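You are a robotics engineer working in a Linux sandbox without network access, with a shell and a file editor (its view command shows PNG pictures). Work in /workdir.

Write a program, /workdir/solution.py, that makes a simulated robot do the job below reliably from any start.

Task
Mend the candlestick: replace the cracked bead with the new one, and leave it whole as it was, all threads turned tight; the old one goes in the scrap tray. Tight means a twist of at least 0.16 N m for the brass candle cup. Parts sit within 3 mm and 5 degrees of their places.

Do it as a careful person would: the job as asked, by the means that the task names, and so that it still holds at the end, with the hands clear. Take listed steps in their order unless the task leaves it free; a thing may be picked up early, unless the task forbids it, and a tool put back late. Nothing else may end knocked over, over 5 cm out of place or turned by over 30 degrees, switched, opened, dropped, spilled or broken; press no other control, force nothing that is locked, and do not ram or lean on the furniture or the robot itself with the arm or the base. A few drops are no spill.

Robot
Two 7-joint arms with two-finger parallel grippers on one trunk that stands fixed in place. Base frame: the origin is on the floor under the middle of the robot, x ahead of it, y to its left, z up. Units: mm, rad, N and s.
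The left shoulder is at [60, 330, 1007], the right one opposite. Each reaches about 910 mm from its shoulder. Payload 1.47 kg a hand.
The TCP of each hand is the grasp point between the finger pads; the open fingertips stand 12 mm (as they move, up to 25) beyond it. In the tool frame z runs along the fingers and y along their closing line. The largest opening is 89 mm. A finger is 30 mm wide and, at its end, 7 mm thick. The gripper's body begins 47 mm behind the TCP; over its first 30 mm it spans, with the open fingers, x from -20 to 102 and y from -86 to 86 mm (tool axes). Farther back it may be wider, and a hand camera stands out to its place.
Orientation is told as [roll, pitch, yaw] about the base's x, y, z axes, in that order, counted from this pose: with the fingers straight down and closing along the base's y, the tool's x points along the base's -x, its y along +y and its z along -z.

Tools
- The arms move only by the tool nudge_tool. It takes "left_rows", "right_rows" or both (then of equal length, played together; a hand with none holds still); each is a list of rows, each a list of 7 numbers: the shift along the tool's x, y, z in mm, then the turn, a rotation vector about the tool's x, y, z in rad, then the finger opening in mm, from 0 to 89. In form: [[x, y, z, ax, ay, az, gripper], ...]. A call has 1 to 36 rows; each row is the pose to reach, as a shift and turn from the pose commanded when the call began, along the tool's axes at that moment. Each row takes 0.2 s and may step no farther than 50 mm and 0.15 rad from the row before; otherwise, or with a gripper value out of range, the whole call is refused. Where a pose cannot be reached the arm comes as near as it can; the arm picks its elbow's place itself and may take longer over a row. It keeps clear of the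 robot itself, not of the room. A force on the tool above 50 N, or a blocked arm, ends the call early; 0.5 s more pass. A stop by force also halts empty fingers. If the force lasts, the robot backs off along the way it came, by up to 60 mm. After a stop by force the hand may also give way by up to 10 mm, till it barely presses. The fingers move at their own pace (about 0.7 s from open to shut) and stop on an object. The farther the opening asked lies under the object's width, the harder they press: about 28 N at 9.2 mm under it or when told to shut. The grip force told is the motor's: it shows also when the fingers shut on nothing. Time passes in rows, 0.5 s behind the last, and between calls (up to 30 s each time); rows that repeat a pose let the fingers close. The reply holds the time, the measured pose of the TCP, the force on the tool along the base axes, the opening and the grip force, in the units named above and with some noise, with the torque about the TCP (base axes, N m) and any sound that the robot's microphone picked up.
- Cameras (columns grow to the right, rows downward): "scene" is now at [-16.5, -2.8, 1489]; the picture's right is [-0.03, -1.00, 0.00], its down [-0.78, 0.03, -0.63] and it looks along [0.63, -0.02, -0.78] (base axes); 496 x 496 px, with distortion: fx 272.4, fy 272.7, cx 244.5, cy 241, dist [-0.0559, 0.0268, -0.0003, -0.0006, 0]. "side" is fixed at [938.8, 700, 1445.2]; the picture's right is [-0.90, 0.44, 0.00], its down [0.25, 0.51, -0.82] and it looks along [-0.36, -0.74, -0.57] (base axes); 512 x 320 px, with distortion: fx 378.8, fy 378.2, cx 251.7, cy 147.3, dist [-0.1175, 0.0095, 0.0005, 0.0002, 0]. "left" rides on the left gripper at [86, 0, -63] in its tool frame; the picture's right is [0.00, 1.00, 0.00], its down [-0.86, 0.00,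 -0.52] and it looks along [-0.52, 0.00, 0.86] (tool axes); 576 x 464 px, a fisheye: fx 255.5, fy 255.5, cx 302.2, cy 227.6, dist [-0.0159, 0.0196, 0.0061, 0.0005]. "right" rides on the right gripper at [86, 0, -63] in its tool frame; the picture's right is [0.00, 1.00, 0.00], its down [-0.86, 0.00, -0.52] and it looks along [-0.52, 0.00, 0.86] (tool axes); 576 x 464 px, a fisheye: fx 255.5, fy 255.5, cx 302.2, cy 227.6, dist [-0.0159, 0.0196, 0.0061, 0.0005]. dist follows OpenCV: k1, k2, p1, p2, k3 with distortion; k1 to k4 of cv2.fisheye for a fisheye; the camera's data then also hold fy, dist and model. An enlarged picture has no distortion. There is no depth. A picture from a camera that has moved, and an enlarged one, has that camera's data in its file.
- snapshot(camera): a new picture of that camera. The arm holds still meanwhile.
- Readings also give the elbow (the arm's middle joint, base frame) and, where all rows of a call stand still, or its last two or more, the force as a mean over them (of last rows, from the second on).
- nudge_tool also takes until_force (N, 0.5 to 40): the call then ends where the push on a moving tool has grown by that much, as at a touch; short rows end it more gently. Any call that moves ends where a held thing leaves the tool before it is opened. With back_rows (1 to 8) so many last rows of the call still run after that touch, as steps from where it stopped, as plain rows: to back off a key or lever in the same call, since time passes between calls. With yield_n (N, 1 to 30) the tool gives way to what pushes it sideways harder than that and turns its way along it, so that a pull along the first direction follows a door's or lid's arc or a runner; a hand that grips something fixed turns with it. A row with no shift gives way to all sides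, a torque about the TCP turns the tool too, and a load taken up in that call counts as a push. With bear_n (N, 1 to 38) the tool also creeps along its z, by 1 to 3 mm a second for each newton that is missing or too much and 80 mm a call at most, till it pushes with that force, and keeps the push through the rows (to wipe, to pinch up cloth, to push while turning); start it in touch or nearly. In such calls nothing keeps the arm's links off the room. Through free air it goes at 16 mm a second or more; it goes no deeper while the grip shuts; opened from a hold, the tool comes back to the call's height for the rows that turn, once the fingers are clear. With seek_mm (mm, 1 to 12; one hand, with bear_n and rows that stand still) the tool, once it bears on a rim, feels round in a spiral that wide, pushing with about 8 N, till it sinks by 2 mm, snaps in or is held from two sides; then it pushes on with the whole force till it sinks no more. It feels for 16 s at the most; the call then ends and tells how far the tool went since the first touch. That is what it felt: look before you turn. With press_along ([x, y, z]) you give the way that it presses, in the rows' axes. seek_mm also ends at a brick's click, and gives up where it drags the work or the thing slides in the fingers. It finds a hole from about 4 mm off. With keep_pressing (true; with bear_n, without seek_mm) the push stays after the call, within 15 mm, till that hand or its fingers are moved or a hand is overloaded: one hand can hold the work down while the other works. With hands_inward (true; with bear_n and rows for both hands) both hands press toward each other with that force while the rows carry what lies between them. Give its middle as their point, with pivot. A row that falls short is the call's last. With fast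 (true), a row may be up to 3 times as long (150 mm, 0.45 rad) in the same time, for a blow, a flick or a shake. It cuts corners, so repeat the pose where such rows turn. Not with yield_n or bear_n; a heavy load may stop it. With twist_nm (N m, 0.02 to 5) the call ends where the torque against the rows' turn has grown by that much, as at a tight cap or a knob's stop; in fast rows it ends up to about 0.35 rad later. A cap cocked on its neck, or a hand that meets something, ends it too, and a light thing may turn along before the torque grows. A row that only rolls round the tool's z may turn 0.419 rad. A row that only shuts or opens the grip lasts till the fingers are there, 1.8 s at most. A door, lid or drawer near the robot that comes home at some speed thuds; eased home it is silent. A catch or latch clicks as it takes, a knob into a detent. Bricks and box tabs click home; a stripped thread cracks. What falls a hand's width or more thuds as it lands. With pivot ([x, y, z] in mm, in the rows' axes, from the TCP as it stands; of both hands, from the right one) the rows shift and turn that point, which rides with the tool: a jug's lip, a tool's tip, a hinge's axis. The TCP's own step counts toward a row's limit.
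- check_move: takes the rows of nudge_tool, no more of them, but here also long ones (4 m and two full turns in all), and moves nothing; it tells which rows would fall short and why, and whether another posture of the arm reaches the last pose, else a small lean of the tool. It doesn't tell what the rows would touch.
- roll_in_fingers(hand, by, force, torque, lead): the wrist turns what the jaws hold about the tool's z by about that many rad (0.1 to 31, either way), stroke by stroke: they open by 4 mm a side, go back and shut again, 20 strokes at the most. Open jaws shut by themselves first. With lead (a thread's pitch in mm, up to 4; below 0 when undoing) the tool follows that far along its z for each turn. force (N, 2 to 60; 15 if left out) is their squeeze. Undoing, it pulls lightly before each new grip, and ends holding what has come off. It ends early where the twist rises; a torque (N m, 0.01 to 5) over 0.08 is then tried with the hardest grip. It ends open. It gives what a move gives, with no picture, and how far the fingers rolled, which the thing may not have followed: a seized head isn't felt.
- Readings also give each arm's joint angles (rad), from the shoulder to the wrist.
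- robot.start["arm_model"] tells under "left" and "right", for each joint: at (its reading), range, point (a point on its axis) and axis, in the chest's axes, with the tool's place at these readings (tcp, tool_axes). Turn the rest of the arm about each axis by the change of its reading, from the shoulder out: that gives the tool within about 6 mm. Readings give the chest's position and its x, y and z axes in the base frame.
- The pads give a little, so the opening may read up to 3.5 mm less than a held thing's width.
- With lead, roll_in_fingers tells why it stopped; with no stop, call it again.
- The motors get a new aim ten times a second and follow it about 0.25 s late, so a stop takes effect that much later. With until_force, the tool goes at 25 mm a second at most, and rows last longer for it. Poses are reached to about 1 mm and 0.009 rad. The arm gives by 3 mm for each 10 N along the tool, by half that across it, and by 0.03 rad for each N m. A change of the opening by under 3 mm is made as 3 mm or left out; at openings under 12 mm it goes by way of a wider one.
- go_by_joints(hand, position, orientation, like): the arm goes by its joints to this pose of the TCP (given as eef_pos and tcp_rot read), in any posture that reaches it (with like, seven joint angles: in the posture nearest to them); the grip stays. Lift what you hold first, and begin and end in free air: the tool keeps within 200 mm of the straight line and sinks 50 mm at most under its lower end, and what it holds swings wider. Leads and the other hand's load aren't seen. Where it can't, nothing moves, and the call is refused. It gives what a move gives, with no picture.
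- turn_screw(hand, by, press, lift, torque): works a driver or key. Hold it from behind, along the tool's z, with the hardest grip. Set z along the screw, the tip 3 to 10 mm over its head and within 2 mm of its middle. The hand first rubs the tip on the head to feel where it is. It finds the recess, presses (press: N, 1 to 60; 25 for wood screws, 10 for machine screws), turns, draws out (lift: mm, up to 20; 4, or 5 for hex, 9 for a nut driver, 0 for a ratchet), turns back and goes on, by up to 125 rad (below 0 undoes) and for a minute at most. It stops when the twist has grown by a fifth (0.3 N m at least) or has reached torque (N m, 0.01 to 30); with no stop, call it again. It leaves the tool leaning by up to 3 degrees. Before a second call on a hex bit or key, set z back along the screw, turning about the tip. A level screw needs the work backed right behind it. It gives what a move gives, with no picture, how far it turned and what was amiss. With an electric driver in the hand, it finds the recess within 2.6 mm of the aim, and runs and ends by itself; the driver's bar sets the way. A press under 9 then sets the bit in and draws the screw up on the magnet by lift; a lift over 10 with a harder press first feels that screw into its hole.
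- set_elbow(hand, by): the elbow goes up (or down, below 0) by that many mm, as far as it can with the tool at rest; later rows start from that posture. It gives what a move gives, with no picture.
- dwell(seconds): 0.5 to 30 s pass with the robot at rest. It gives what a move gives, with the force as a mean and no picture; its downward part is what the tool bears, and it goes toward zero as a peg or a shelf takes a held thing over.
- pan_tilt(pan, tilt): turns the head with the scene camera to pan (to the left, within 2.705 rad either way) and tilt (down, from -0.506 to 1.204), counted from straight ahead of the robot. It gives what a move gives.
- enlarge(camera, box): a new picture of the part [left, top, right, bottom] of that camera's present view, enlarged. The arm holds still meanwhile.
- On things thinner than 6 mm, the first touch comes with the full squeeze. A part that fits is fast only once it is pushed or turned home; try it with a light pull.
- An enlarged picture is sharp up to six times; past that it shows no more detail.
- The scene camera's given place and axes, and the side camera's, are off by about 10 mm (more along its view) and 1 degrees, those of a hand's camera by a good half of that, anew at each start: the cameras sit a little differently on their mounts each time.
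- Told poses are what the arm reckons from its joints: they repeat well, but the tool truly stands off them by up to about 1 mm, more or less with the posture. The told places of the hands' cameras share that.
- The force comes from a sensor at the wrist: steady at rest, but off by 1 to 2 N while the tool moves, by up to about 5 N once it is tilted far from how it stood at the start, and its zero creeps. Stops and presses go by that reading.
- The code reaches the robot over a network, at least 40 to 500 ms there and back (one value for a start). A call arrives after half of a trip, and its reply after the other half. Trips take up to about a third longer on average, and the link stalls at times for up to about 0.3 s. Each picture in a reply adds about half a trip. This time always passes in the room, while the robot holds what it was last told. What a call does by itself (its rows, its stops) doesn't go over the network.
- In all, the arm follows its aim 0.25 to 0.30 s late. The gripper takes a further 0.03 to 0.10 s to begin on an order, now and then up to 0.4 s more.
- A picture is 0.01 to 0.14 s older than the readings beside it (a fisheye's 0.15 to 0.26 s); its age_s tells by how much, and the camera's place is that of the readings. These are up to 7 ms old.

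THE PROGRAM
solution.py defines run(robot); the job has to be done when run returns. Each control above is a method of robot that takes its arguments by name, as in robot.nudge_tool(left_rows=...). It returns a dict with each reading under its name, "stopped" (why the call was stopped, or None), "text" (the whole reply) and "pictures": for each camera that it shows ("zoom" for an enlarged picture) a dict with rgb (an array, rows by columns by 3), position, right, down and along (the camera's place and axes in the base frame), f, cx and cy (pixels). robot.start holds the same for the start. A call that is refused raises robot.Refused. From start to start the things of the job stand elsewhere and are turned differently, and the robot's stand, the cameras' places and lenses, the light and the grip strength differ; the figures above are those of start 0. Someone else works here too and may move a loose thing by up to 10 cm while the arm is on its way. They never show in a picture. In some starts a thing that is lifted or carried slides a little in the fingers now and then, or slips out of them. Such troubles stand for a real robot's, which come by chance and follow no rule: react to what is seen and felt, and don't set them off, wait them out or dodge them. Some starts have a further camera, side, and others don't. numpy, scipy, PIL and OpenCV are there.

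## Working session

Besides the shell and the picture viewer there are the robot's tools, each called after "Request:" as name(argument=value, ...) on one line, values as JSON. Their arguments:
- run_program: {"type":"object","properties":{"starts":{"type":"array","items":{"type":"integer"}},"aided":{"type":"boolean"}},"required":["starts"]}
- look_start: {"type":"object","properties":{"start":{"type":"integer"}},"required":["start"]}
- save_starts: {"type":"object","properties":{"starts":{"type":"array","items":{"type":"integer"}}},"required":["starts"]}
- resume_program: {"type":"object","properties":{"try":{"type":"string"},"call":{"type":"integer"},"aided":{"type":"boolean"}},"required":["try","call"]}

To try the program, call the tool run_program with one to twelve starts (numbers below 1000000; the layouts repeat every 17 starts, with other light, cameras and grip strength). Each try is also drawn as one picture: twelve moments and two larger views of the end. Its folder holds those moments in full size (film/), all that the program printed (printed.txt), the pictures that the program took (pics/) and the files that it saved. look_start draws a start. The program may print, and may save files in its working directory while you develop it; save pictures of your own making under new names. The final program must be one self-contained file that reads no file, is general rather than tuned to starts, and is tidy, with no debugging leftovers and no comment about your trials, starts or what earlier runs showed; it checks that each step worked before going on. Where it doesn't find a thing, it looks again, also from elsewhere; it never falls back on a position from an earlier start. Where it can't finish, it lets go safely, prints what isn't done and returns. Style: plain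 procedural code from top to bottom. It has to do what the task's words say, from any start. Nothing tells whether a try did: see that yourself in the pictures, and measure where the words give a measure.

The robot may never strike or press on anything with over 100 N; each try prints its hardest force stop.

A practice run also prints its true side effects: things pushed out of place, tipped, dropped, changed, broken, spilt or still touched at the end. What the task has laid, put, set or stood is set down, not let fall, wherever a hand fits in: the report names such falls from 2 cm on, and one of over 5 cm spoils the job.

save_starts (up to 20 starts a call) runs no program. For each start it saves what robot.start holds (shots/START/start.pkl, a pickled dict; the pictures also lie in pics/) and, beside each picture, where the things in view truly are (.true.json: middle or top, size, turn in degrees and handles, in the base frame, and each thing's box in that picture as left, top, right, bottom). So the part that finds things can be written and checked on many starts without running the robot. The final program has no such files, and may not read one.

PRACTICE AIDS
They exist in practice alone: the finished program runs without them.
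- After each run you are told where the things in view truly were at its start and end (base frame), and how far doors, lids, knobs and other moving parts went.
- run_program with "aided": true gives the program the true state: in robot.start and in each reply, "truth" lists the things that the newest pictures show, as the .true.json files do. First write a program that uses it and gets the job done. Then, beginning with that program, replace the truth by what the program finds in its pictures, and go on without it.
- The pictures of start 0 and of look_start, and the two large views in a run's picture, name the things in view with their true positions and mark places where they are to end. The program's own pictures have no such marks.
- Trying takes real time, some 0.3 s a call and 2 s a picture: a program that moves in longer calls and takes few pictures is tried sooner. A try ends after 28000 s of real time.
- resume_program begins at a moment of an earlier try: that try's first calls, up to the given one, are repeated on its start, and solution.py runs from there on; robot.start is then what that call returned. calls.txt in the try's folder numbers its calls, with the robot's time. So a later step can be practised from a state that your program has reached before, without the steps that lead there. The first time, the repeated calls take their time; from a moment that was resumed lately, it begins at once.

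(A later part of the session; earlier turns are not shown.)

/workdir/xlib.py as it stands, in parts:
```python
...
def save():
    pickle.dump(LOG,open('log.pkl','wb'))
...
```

Request:
run_program(starts=[104,105,106,108,112,113,114,115,116,117,118])

```text
start 104: the program ran to its end; ended at 646 s after 252 calls; force stops 0; side effects: none; picture: runs/033_start104/film.png
truly, at the start (base frame, mm): candlestick foot middle [467.0, -28.0, 825.0], turned -80.0 degrees; blue glass bead middle [467.0, -28.0, 783.0], turned -80.0 degrees; green glass bead middle [467.0, -28.0, 824.0], turned -80.0 degrees; new bead middle [501.0, 214.0, 759.0], turned -60.0 degrees; red glass bead middle [467.0, -28.0, 882.0], turned -80.0 degrees; brass drip pan middle [467.0, -28.0, 902.0], turned -80.0 degrees; brass candle cup middle [467.0, -28.0, 920.0], turned -80.0 degrees; cracked bead middle [467.0, -28.0, 854.0], turned -80.0 degrees; scrap tray top [565.0, -230.0, 744.0], turned -90.0 degrees; repair tray middle [466.0, 165.0, 746.0], turned -60.0 degrees; scrap tray middle [565.0, -230.0, 754.0], turned -90.0 degrees; folded purple t-shirt middle [495.0, 472.0, 771.0], turned -89.0 degrees; leaflet middle [741.0, -32.0, 873.0], turned -89.0 degrees
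truly, at the end (base frame, mm): candlestick foot middle [467.0, -28.0, 825.0], turned -80.0 degrees; blue glass bead middle [467.0, -29.0, 783.0], turned -81.0 degrees; brass spacer middle [467.0, -29.0, 804.0], turned -81.0 degrees; green glass bead middle [467.0, -29.0, 824.0], turned -81.0 degrees; new bead middle [468.0, -29.0, 854.0], turned -59.0 degrees; red glass bead middle [468.0, -29.0, 882.0], turned -70.0 degrees; brass drip pan middle [468.0, -29.0, 902.0], turned -48.0 degrees; brass candle cup middle [467.0, -28.0, 920.0], turned 77.0 degrees; cracked bead middle [563.0, -237.0, 758.0], turned -84.0 degrees; scrap tray top [565.0, -230.0, 744.0], turned -90.0 degrees; folded purple t-shirt middle [495.0, 472.0, 771.0], turned -89.0 degrees; folded purple t-shirt middle [486.0, 475.0, 750.0], turned -91.0 degrees
The candlestick is mended.

start 105: the program ran to its end; ended at 640 s after 247 calls; force stops 0; side effects: none; picture: runs/033_start105/film.png
truly, at the start (base frame, mm): candlestick foot middle [376.0, -156.0, 825.0], turned -48.0 degrees; blue glass bead middle [376.0, -156.0, 783.0], turned -48.0 degrees; brass spacer middle [376.0, -156.0, 804.0], turned -48.0 degrees; green glass bead middle [376.0, -156.0, 824.0], turned -48.0 degrees; new bead middle [520.0, 165.0, 759.0], turned -78.0 degrees; red glass bead middle [376.0, -156.0, 882.0], turned -48.0 degrees; brass drip pan middle [375.0, -156.0, 902.0], turned -48.0 degrees; brass candle cup middle [376.0, -156.0, 920.0], turned -48.0 degrees; cracked bead middle [376.0, -156.0, 854.0], turned -48.0 degrees; scrap tray top [520.0, -55.0, 744.0], turned 100.0 degrees; repair tray middle [471.0, 129.0, 746.0], turned -78.0 degrees; scrap tray middle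 [520.0, -55.0, 754.0], turned 100.0 degrees; leaflet middle [736.0, -46.0, 873.0], turned -90.0 degrees
truly, at the end (base frame, mm): candlestick foot middle [376.0, -157.0, 825.0], turned -49.0 degrees; blue glass bead middle [376.0, -157.0, 783.0], turned -49.0 degrees; brass spacer middle [376.0, -157.0, 804.0], turned -49.0 degrees; green glass bead middle [376.0, -157.0, 824.0], turned -49.0 degrees; new bead middle [376.0, -156.0, 854.0], turned -79.0 degrees; red glass bead middle [376.0, -156.0, 882.0], turned -50.0 degrees; brass drip pan middle [376.0, -156.0, 902.0], turned -136.0 degrees; brass candle cup middle [376.0, -157.0, 920.0], turned 144.0 degrees; cracked bead middle [525.0, -58.0, 758.0], turned -54.0 degrees; scrap tray top [520.0, -55.0, 744.0], turned 100.0 degrees; folded purple t-shirt middle [495.0, 472.0, 771.0], turned -89.0 degrees; folded purple t-shirt middle [486.0, 475.0, 750.0], turned -91.0 degrees
The candlestick is mended.

start 106: the program ran to its end; ended at 616 s after 248 calls; force stops 0; side effects: none; picture: runs/033_start106/film.png
truly, at the start (base frame, mm): candlestick foot middle [459.0, -217.0, 825.0], turned -166.0 degrees; blue glass bead middle [459.0, -217.0, 783.0], turned -166.0 degrees; green glass bead middle [459.0, -217.0, 824.0], turned -166.0 degrees; new bead middle [781.0, -43.0, 759.0], turned -153.0 degrees; red glass bead middle [459.0, -217.0, 882.0], turned -166.0 degrees; brass drip pan middle [459.0, -217.0, 902.0], turned -166.0 degrees; brass candle cup middle [459.0, -217.0, 920.0], turned -166.0 degrees; cracked bead middle [459.0, -217.0, 854.0], turned -166.0 degrees; scrap tray top [555.0, -315.0, 744.0], turned -135.0 degrees; scrap tray middle [555.0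, -315.0, 754.0], turned -135.0 degrees
truly, at the end (base frame, mm): candlestick foot middle [459.0, -217.0, 825.0], turned -166.0 degrees; blue glass bead middle [459.0, -217.0, 783.0], turned -166.0 degrees; green glass bead middle [460.0, -217.0, 824.0], turned -166.0 degrees; new bead middle [459.0, -216.0, 854.0], turned -148.0 degrees; red glass bead middle [460.0, -216.0, 882.0], turned 169.0 degrees; brass drip pan middle [459.0, -216.0, 902.0], turned 165.0 degrees; brass candle cup middle [459.0, -217.0, 920.0], turned 1.0 degrees; cracked bead middle [550.0, -322.0, 758.0], turned -173.0 degrees; scrap tray top [555.0, -315.0, 744.0], turned -135.0 degrees
The candlestick is mended.

start 108: the program ran to its end; ended at 609 s after 244 calls; force stops 0; side effects: none; picture: runs/033_start108/film.png
truly, at the start (base frame, mm): candlestick foot middle [512.0, -75.0, 825.0], turned -58.0 degrees; blue glass bead middle [512.0, -75.0, 783.0], turned -58.0 degrees; green glass bead middle [512.0, -75.0, 824.0], turned -58.0 degrees; new bead middle [471.0, 213.0, 759.0], turned -60.0 degrees; red glass bead middle [512.0, -75.0, 882.0], turned -58.0 degrees; brass drip pan middle [512.0, -75.0, 902.0], turned -58.0 degrees; brass candle cup middle [512.0, -75.0, 920.0], turned -58.0 degrees; cracked bead middle [512.0, -75.0, 854.0], turned -58.0 degrees; scrap tray top [565.0, -230.0, 744.0], turned -90.0 degrees; scrap tray middle [565.0, -230.0, 754.0], turned -90.0 degrees; repair tray middle [436.0, 164.0, 746.0], turned -60.0 degrees
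truly, at the end (base frame, mm): candlestick foot middle [512.0, -75.0, 825.0], turned -59.0 degrees; blue glass bead middle [512.0, -75.0, 783.0], turned -59.0 degrees; brass spacer middle [512.0, -75.0, 804.0], turned -59.0 degrees; green glass bead middle [512.0, -75.0, 824.0], turned -59.0 degrees; new bead middle [512.0, -75.0, 854.0], turned -61.0 degrees; red glass bead middle [511.0, -75.0, 882.0], turned -62.0 degrees; brass drip pan middle [512.0, -75.0, 902.0], turned -105.0 degrees; brass candle cup middle [512.0, -75.0, 920.0], turned 138.0 degrees; cracked bead middle [559.0, -234.0, 758.0], turned -81.0 degrees; scrap tray top [565.0, -230.0, 744.0], turned -90.0 degrees; folded purple t-shirt middle [495.0, 472.0, 771.0], turned -89.0 degrees; folded purple t-shirt middle [486.0, 475.0, 750.0], turned -91.0 degrees
The candlestick is mended.

start 112: the program ran to its end; ended at 695 s after 278 calls; force stops 0; side effects: none; picture: runs/033_start112/film.png
truly, at the start (base frame, mm): candlestick foot middle [627.0, -62.0, 825.0], turned -109.0 degrees; blue glass bead middle [627.0, -62.0, 783.0], turned -109.0 degrees; green glass bead middle [627.0, -62.0, 824.0], turned -109.0 degrees; new bead middle [789.0, 111.0, 759.0], turned -127.0 degrees; red glass bead middle [627.0, -62.0, 882.0], turned -109.0 degrees; brass drip pan middle [627.0, -62.0, 902.0], turned -109.0 degrees; brass candle cup middle [627.0, -62.0, 920.0], turned -109.0 degrees; cracked bead middle [627.0, -62.0, 854.0], turned -109.0 degrees; scrap tray top [520.0, -209.0, 744.0], turned -135.0 degrees; scrap tray middle [520.0, -209.0, 754.0], turned -135.0 degrees; leaflet middle [771.0, -196.0, 873.0], turned -134.0 degrees
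truly, at the end (base frame, mm): candlestick foot middle [627.0, -62.0, 825.0], turned -110.0 degrees; blue glass bead middle [627.0, -63.0, 783.0], turned -109.0 degrees; brass spacer middle [627.0, -63.0, 804.0], turned -110.0 degrees; green glass bead middle [628.0, -63.0, 824.0], turned -110.0 degrees; new bead middle [626.0, -63.0, 854.0], turned -132.0 degrees; red glass bead middle [626.0, -63.0, 882.0], turned -152.0 degrees; brass drip pan middle [627.0, -63.0, 902.0], turned -122.0 degrees; brass candle cup middle [627.0, -62.0, 920.0], turned 76.0 degrees; cracked bead middle [521.0, -218.0, 758.0], turned -115.0 degrees; scrap tray top [520.0, -209.0, 744.0], turned -135.0 degrees
The candlestick is mended.

start 113: the program ran to its end; ended at 732 s after 272 calls; force stops 0; side effects: none; picture: runs/033_start113/film.png
truly, at the start (base frame, mm): candlestick foot middle [404.0, -35.0, 825.0], turned -143.0 degrees; blue glass bead middle [404.0, -35.0, 783.0], turned -143.0 degrees; brass spacer middle [404.0, -35.0, 804.0], turned -143.0 degrees; green glass bead middle [404.0, -35.0, 824.0], turned -143.0 degrees; new bead middle [479.0, 226.0, 759.0], turned -107.0 degrees; red glass bead middle [404.0, -35.0, 882.0], turned -143.0 degrees; brass drip pan middle [404.0, -35.0, 902.0], turned -143.0 degrees; brass candle cup middle [404.0, -35.0, 920.0], turned -143.0 degrees; cracked bead middle [404.0, -35.0, 854.0], turned -143.0 degrees; scrap tray top [515.0, -180.0, 744.0], turned -90.0 degrees; scrap tray middle [515.0, -180.0, 754.0], turned -90.0 degrees; repair tray middle [419.0, 217.0, 746.0], turned -107.0 degrees; leaflet middle [685.0, -14.0, 873.0], turned -91.0 degrees
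truly, at the end (base frame, mm): candlestick foot middle [405.0, -36.0, 825.0], turned -143.0 degrees; blue glass bead middle [405.0, -35.0, 783.0], turned -143.0 degrees; brass spacer middle [405.0, -35.0, 804.0], turned -143.0 degrees; green glass bead middle [405.0, -35.0, 824.0], turned -143.0 degrees; new bead middle [405.0, -35.0, 854.0], turned -107.0 degrees; red glass bead middle [405.0, -35.0, 882.0], turned -105.0 degrees; brass drip pan middle [405.0, -35.0, 902.0], turned -154.0 degrees; brass candle cup middle [405.0, -36.0, 920.0], turned 19.0 degrees; cracked bead middle [508.0, -187.0, 758.0], turned -147.0 degrees; scrap tray top [515.0, -180.0, 744.0], turned -90.0 degrees; folded purple t-shirt middle [445.0, 522.0, 771.0], turned -89.0 degrees; folded purple t-shirt middle [436.0, 525.0, 750.0], turned -91.0 degrees
The candlestick is mended.

start 114: the program ran to its end; ended at 737 s after 279 calls; force stops 0; side effects: none; picture: runs/033_start114/film.png
truly, at the start (base frame, mm): candlestick foot middle [514.0, -60.0, 825.0], turned -156.0 degrees; blue glass bead middle [514.0, -60.0, 783.0], turned -156.0 degrees; green glass bead middle [514.0, -60.0, 824.0], turned -156.0 degrees; new bead middle [740.0, 15.0, 759.0], turned -123.0 degrees; red glass bead middle [514.0, -60.0, 882.0], turned -156.0 degrees; brass drip pan middle [514.0, -60.0, 902.0], turned -156.0 degrees; brass candle cup middle [514.0, -60.0, 920.0], turned -156.0 degrees; cracked bead middle [514.0, -60.0, 854.0], turned -156.0 degrees; scrap tray top [520.0, -279.0, 744.0], turned -135.0 degrees
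truly, at the end (base frame, mm): candlestick foot middle [513.0, -61.0, 825.0], turned -157.0 degrees; blue glass bead middle [513.0, -61.0, 783.0], turned -157.0 degrees; brass spacer middle [513.0, -61.0, 804.0], turned -158.0 degrees; green glass bead middle [513.0, -61.0, 824.0], turned -156.0 degrees; new bead middle [514.0, -61.0, 854.0], turned -122.0 degrees; red glass bead middle [513.0, -62.0, 882.0], turned -178.0 degrees; brass drip pan middle [513.0, -61.0, 902.0], turned 149.0 degrees; brass candle cup middle [513.0, -61.0, 920.0], turned 37.0 degrees; cracked bead middle [520.0, -285.0, 758.0], turned -161.0 degrees; scrap tray top [520.0, -279.0, 744.0], turned -135.0 degrees
Looking again: the new bead has slipped out of the fingers.
The candlestick is mended.

start 115: the program ran to its end; ended at 604 s after 240 calls; force stops 0; side effects: none; picture: runs/033_start115/film.png
truly, at the start (base frame, mm): candlestick foot middle [475.0, -90.0, 825.0], turned -147.0 degrees; blue glass bead middle [475.0, -90.0, 783.0], turned -147.0 degrees; green glass bead middle [475.0, -90.0, 824.0], turned -147.0 degrees; new bead middle [747.0, -29.0, 759.0], turned -126.0 degrees; red glass bead middle [475.0, -90.0, 882.0], turned -147.0 degrees; brass drip pan middle [475.0, -90.0, 902.0], turned -147.0 degrees; brass candle cup middle [475.0, -90.0, 920.0], turned -147.0 degrees; cracked bead middle [475.0, -90.0, 854.0], turned -147.0 degrees; scrap tray top [586.0, -183.0, 744.0], turned -43.0 degrees; scrap tray middle [586.0, -183.0, 754.0], turned -43.0 degrees
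truly, at the end (base frame, mm): candlestick foot middle [475.0, -90.0, 825.0], turned -148.0 degrees; blue glass bead middle [475.0, -90.0, 783.0], turned -148.0 degrees; brass spacer middle [475.0, -90.0, 804.0], turned -148.0 degrees; green glass bead middle [475.0, -90.0, 824.0], turned -148.0 degrees; new bead middle [475.0, -90.0, 854.0], turned -126.0 degrees; red glass bead middle [475.0, -90.0, 882.0], turned 148.0 degrees; brass drip pan middle [475.0, -90.0, 902.0], turned -128.0 degrees; brass candle cup middle [475.0, -90.0, 920.0], turned 13.0 degrees; cracked bead middle [585.0, -189.0, 758.0], turned -152.0 degrees; scrap tray top [586.0, -183.0, 744.0], turned -43.0 degrees
The candlestick is mended.

start 116: the program ran to its end; ended at 769 s after 282 calls; force stops 0; side effects: none; picture: runs/033_start116/film.png
truly, at the start (base frame, mm): candlestick foot middle [422.0, -71.0, 825.0], turned -105.0 degrees; blue glass bead middle [422.0, -71.0, 783.0], turned -105.0 degrees; green glass bead middle [422.0, -71.0, 824.0], turned -105.0 degrees; new bead middle [788.0, 95.0, 759.0], turned -130.0 degrees; red glass bead middle [422.0, -71.0, 882.0], turned -105.0 degrees; brass drip pan middle [422.0, -71.0, 902.0], turned -105.0 degrees; brass candle cup middle [422.0, -71.0, 920.0], turned -105.0 degrees; cracked bead middle [422.0, -71.0, 854.0], turned -105.0 degrees; scrap tray top [520.0, -209.0, 744.0], turned -135.0 degrees; scrap tray middle [520.0, -209.0, 754.0], turned -135.0 degrees
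truly, at the end (base frame, mm): candlestick foot middle [423.0, -72.0, 825.0], turned -105.0 degrees; blue glass bead middle [423.0, -72.0, 783.0], turned -105.0 degrees; brass spacer middle [423.0, -72.0, 804.0], turned -105.0 degrees; green glass bead middle [423.0, -72.0, 824.0], turned -105.0 degrees; new bead middle [423.0, -71.0, 854.0], turned -127.0 degrees; red glass bead middle [423.0, -72.0, 882.0], turned -125.0 degrees; brass drip pan middle [423.0, -71.0, 902.0], turned -93.0 degrees; brass candle cup middle [423.0, -72.0, 920.0], turned 41.0 degrees; cracked bead middle [520.0, -216.0, 758.0], turned -112.0 degrees; scrap tray top [520.0, -209.0, 744.0], turned -135.0 degrees
The candlestick is mended.

start 117: the program ran to its end; ended at 693 s after 267 calls; force stops 0; side effects: none; picture: runs/033_start117/film.png
truly, at the start (base frame, mm): candlestick foot middle [513.0, -14.0, 825.0], turned -167.0 degrees; blue glass bead middle [513.0, -14.0, 783.0], turned -167.0 degrees; green glass bead middle [513.0, -14.0, 824.0], turned -167.0 degrees; new bead middle [778.0, 118.0, 759.0], turned -145.0 degrees; red glass bead middle [513.0, -14.0, 882.0], turned -167.0 degrees; brass drip pan middle [513.0, -14.0, 902.0], turned -167.0 degrees; brass candle cup middle [513.0, -14.0, 920.0], turned -167.0 degrees; cracked bead middle [513.0, -14.0, 854.0], turned -167.0 degrees; scrap tray top [520.0, -209.0, 744.0], turned -135.0 degrees; scrap tray middle [520.0, -209.0, 754.0], turned -135.0 degrees
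truly, at the end (base frame, mm): candlestick foot middle [514.0, -14.0, 825.0], turned -167.0 degrees; blue glass bead middle [514.0, -14.0, 783.0], turned -167.0 degrees; brass spacer middle [514.0, -14.0, 804.0], turned -167.0 degrees; green glass bead middle [514.0, -14.0, 824.0], turned -167.0 degrees; new bead middle [514.0, -14.0, 854.0], turned -145.0 degrees; red glass bead middle [514.0, -14.0, 882.0], turned -160.0 degrees; brass drip pan middle [514.0, -14.0, 902.0], turned 175.0 degrees; brass candle cup middle [514.0, -14.0, 920.0], turned 16.0 degrees; cracked bead middle [521.0, -204.0, 758.0], turned -161.0 degrees; scrap tray top [520.0, -209.0, 744.0], turned -135.0 degrees
The candlestick is mended.

start 118: the program ran to its end; ended at 659 s after 269 calls; force stops 0; side effects: none; picture: runs/033_start118/film.png
truly, at the start (base frame, mm): candlestick foot middle [546.0, 35.0, 825.0], turned -109.0 degrees; blue glass bead middle [546.0, 35.0, 783.0], turned -109.0 degrees; green glass bead middle [546.0, 35.0, 824.0], turned -109.0 degrees; new bead middle [782.0, 181.0, 759.0], turned -97.0 degrees; red glass bead middle [546.0, 35.0, 882.0], turned -109.0 degrees; brass drip pan middle [546.0, 35.0, 902.0], turned -109.0 degrees; brass candle cup middle [546.0, 35.0, 920.0], turned -109.0 degrees; cracked bead middle [546.0, 35.0, 854.0], turned -109.0 degrees; scrap tray top [555.0, -173.0, 744.0], turned -135.0 degrees; scrap tray middle [555.0, -173.0, 754.0], turned -135.0 degrees
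truly, at the end (base frame, mm): candlestick foot middle [547.0, 35.0, 825.0], turned -109.0 degrees; blue glass bead middle [547.0, 35.0, 783.0], turned -109.0 degrees; brass spacer middle [547.0, 35.0, 804.0], turned -109.0 degrees; green glass bead middle [547.0, 35.0, 824.0], turned -109.0 degrees; new bead middle [547.0, 35.0, 854.0], turned -98.0 degrees; red glass bead middle [547.0, 35.0, 882.0], turned 5.0 degrees; brass drip pan middle [547.0, 34.0, 902.0], turned 162.0 degrees; brass candle cup middle [547.0, 35.0, 920.0], turned 55.0 degrees; cracked bead middle [549.0, -172.0, 758.0], turned -108.0 degrees; scrap tray top [555.0, -173.0, 744.0], turned -135.0 degrees
The candlestick is mended.
```

```bash
cd /workdir; cmp solution.py runs/033_start118/solution.py && echo "solution.py is the file that ran"; python3 -m pyflakes solution.py; grep -n "open(\|pickle\|truth\|dbg\|imwrite" solution.py; cat runs/03[13]_start*/printed.txt | sort | uniq -c
python3 - <<'E'
import glob
from PIL import Image, ImageDraw
ds=sorted(glob.glob('runs/031_*')+glob.glob('runs/033_*'),key=lambda d:d[-3:])
sheet=Image.new('RGB',(6*260,3*260))
for i,d in enumerate(ds):
    im=Image.open(sorted(glob.glob(d+'/pics/*.png'))[-1]).convert('RGB').resize((260,260)); ImageDraw.Draw(im).text((4,4),d[-3:],fill=(255,0,255))
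    sheet.paste(im,(i%6*260,i//6*260))
sheet.save('v/ends.png')
E
```

```text
solution.py is the file that ran
      1 Looking again: the candle cup has slipped out of the fingers.
      1 Looking again: the cracked bead has slipped out of the fingers.
      3 Looking again: the new bead has slipped out of the fingers.
      1 Looking again: the red bead has slipped out of the fingers.
     17 The candlestick is mended.
python3.13: No module named pyflakes
```

View /workdir/v/ends.png

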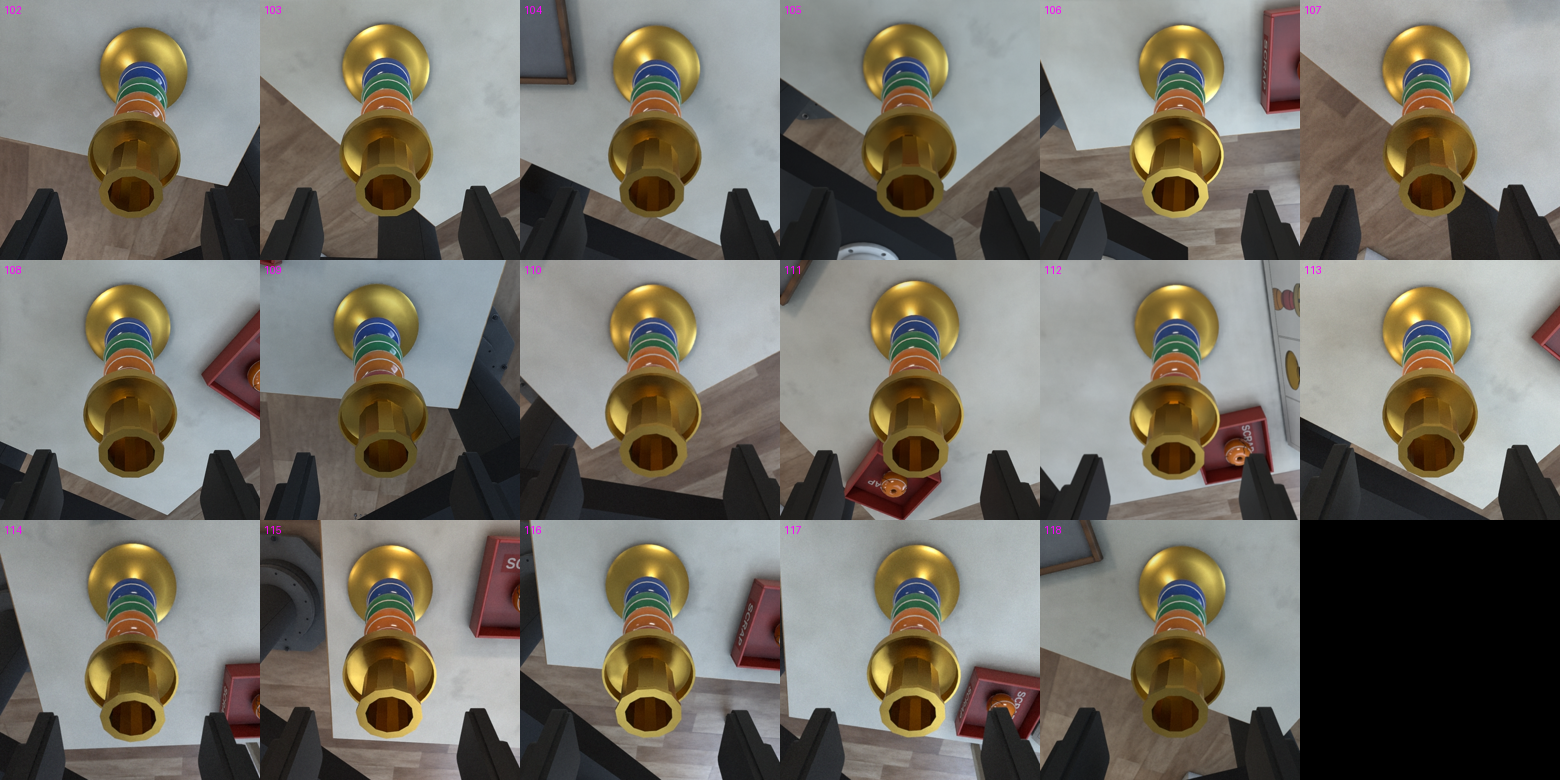

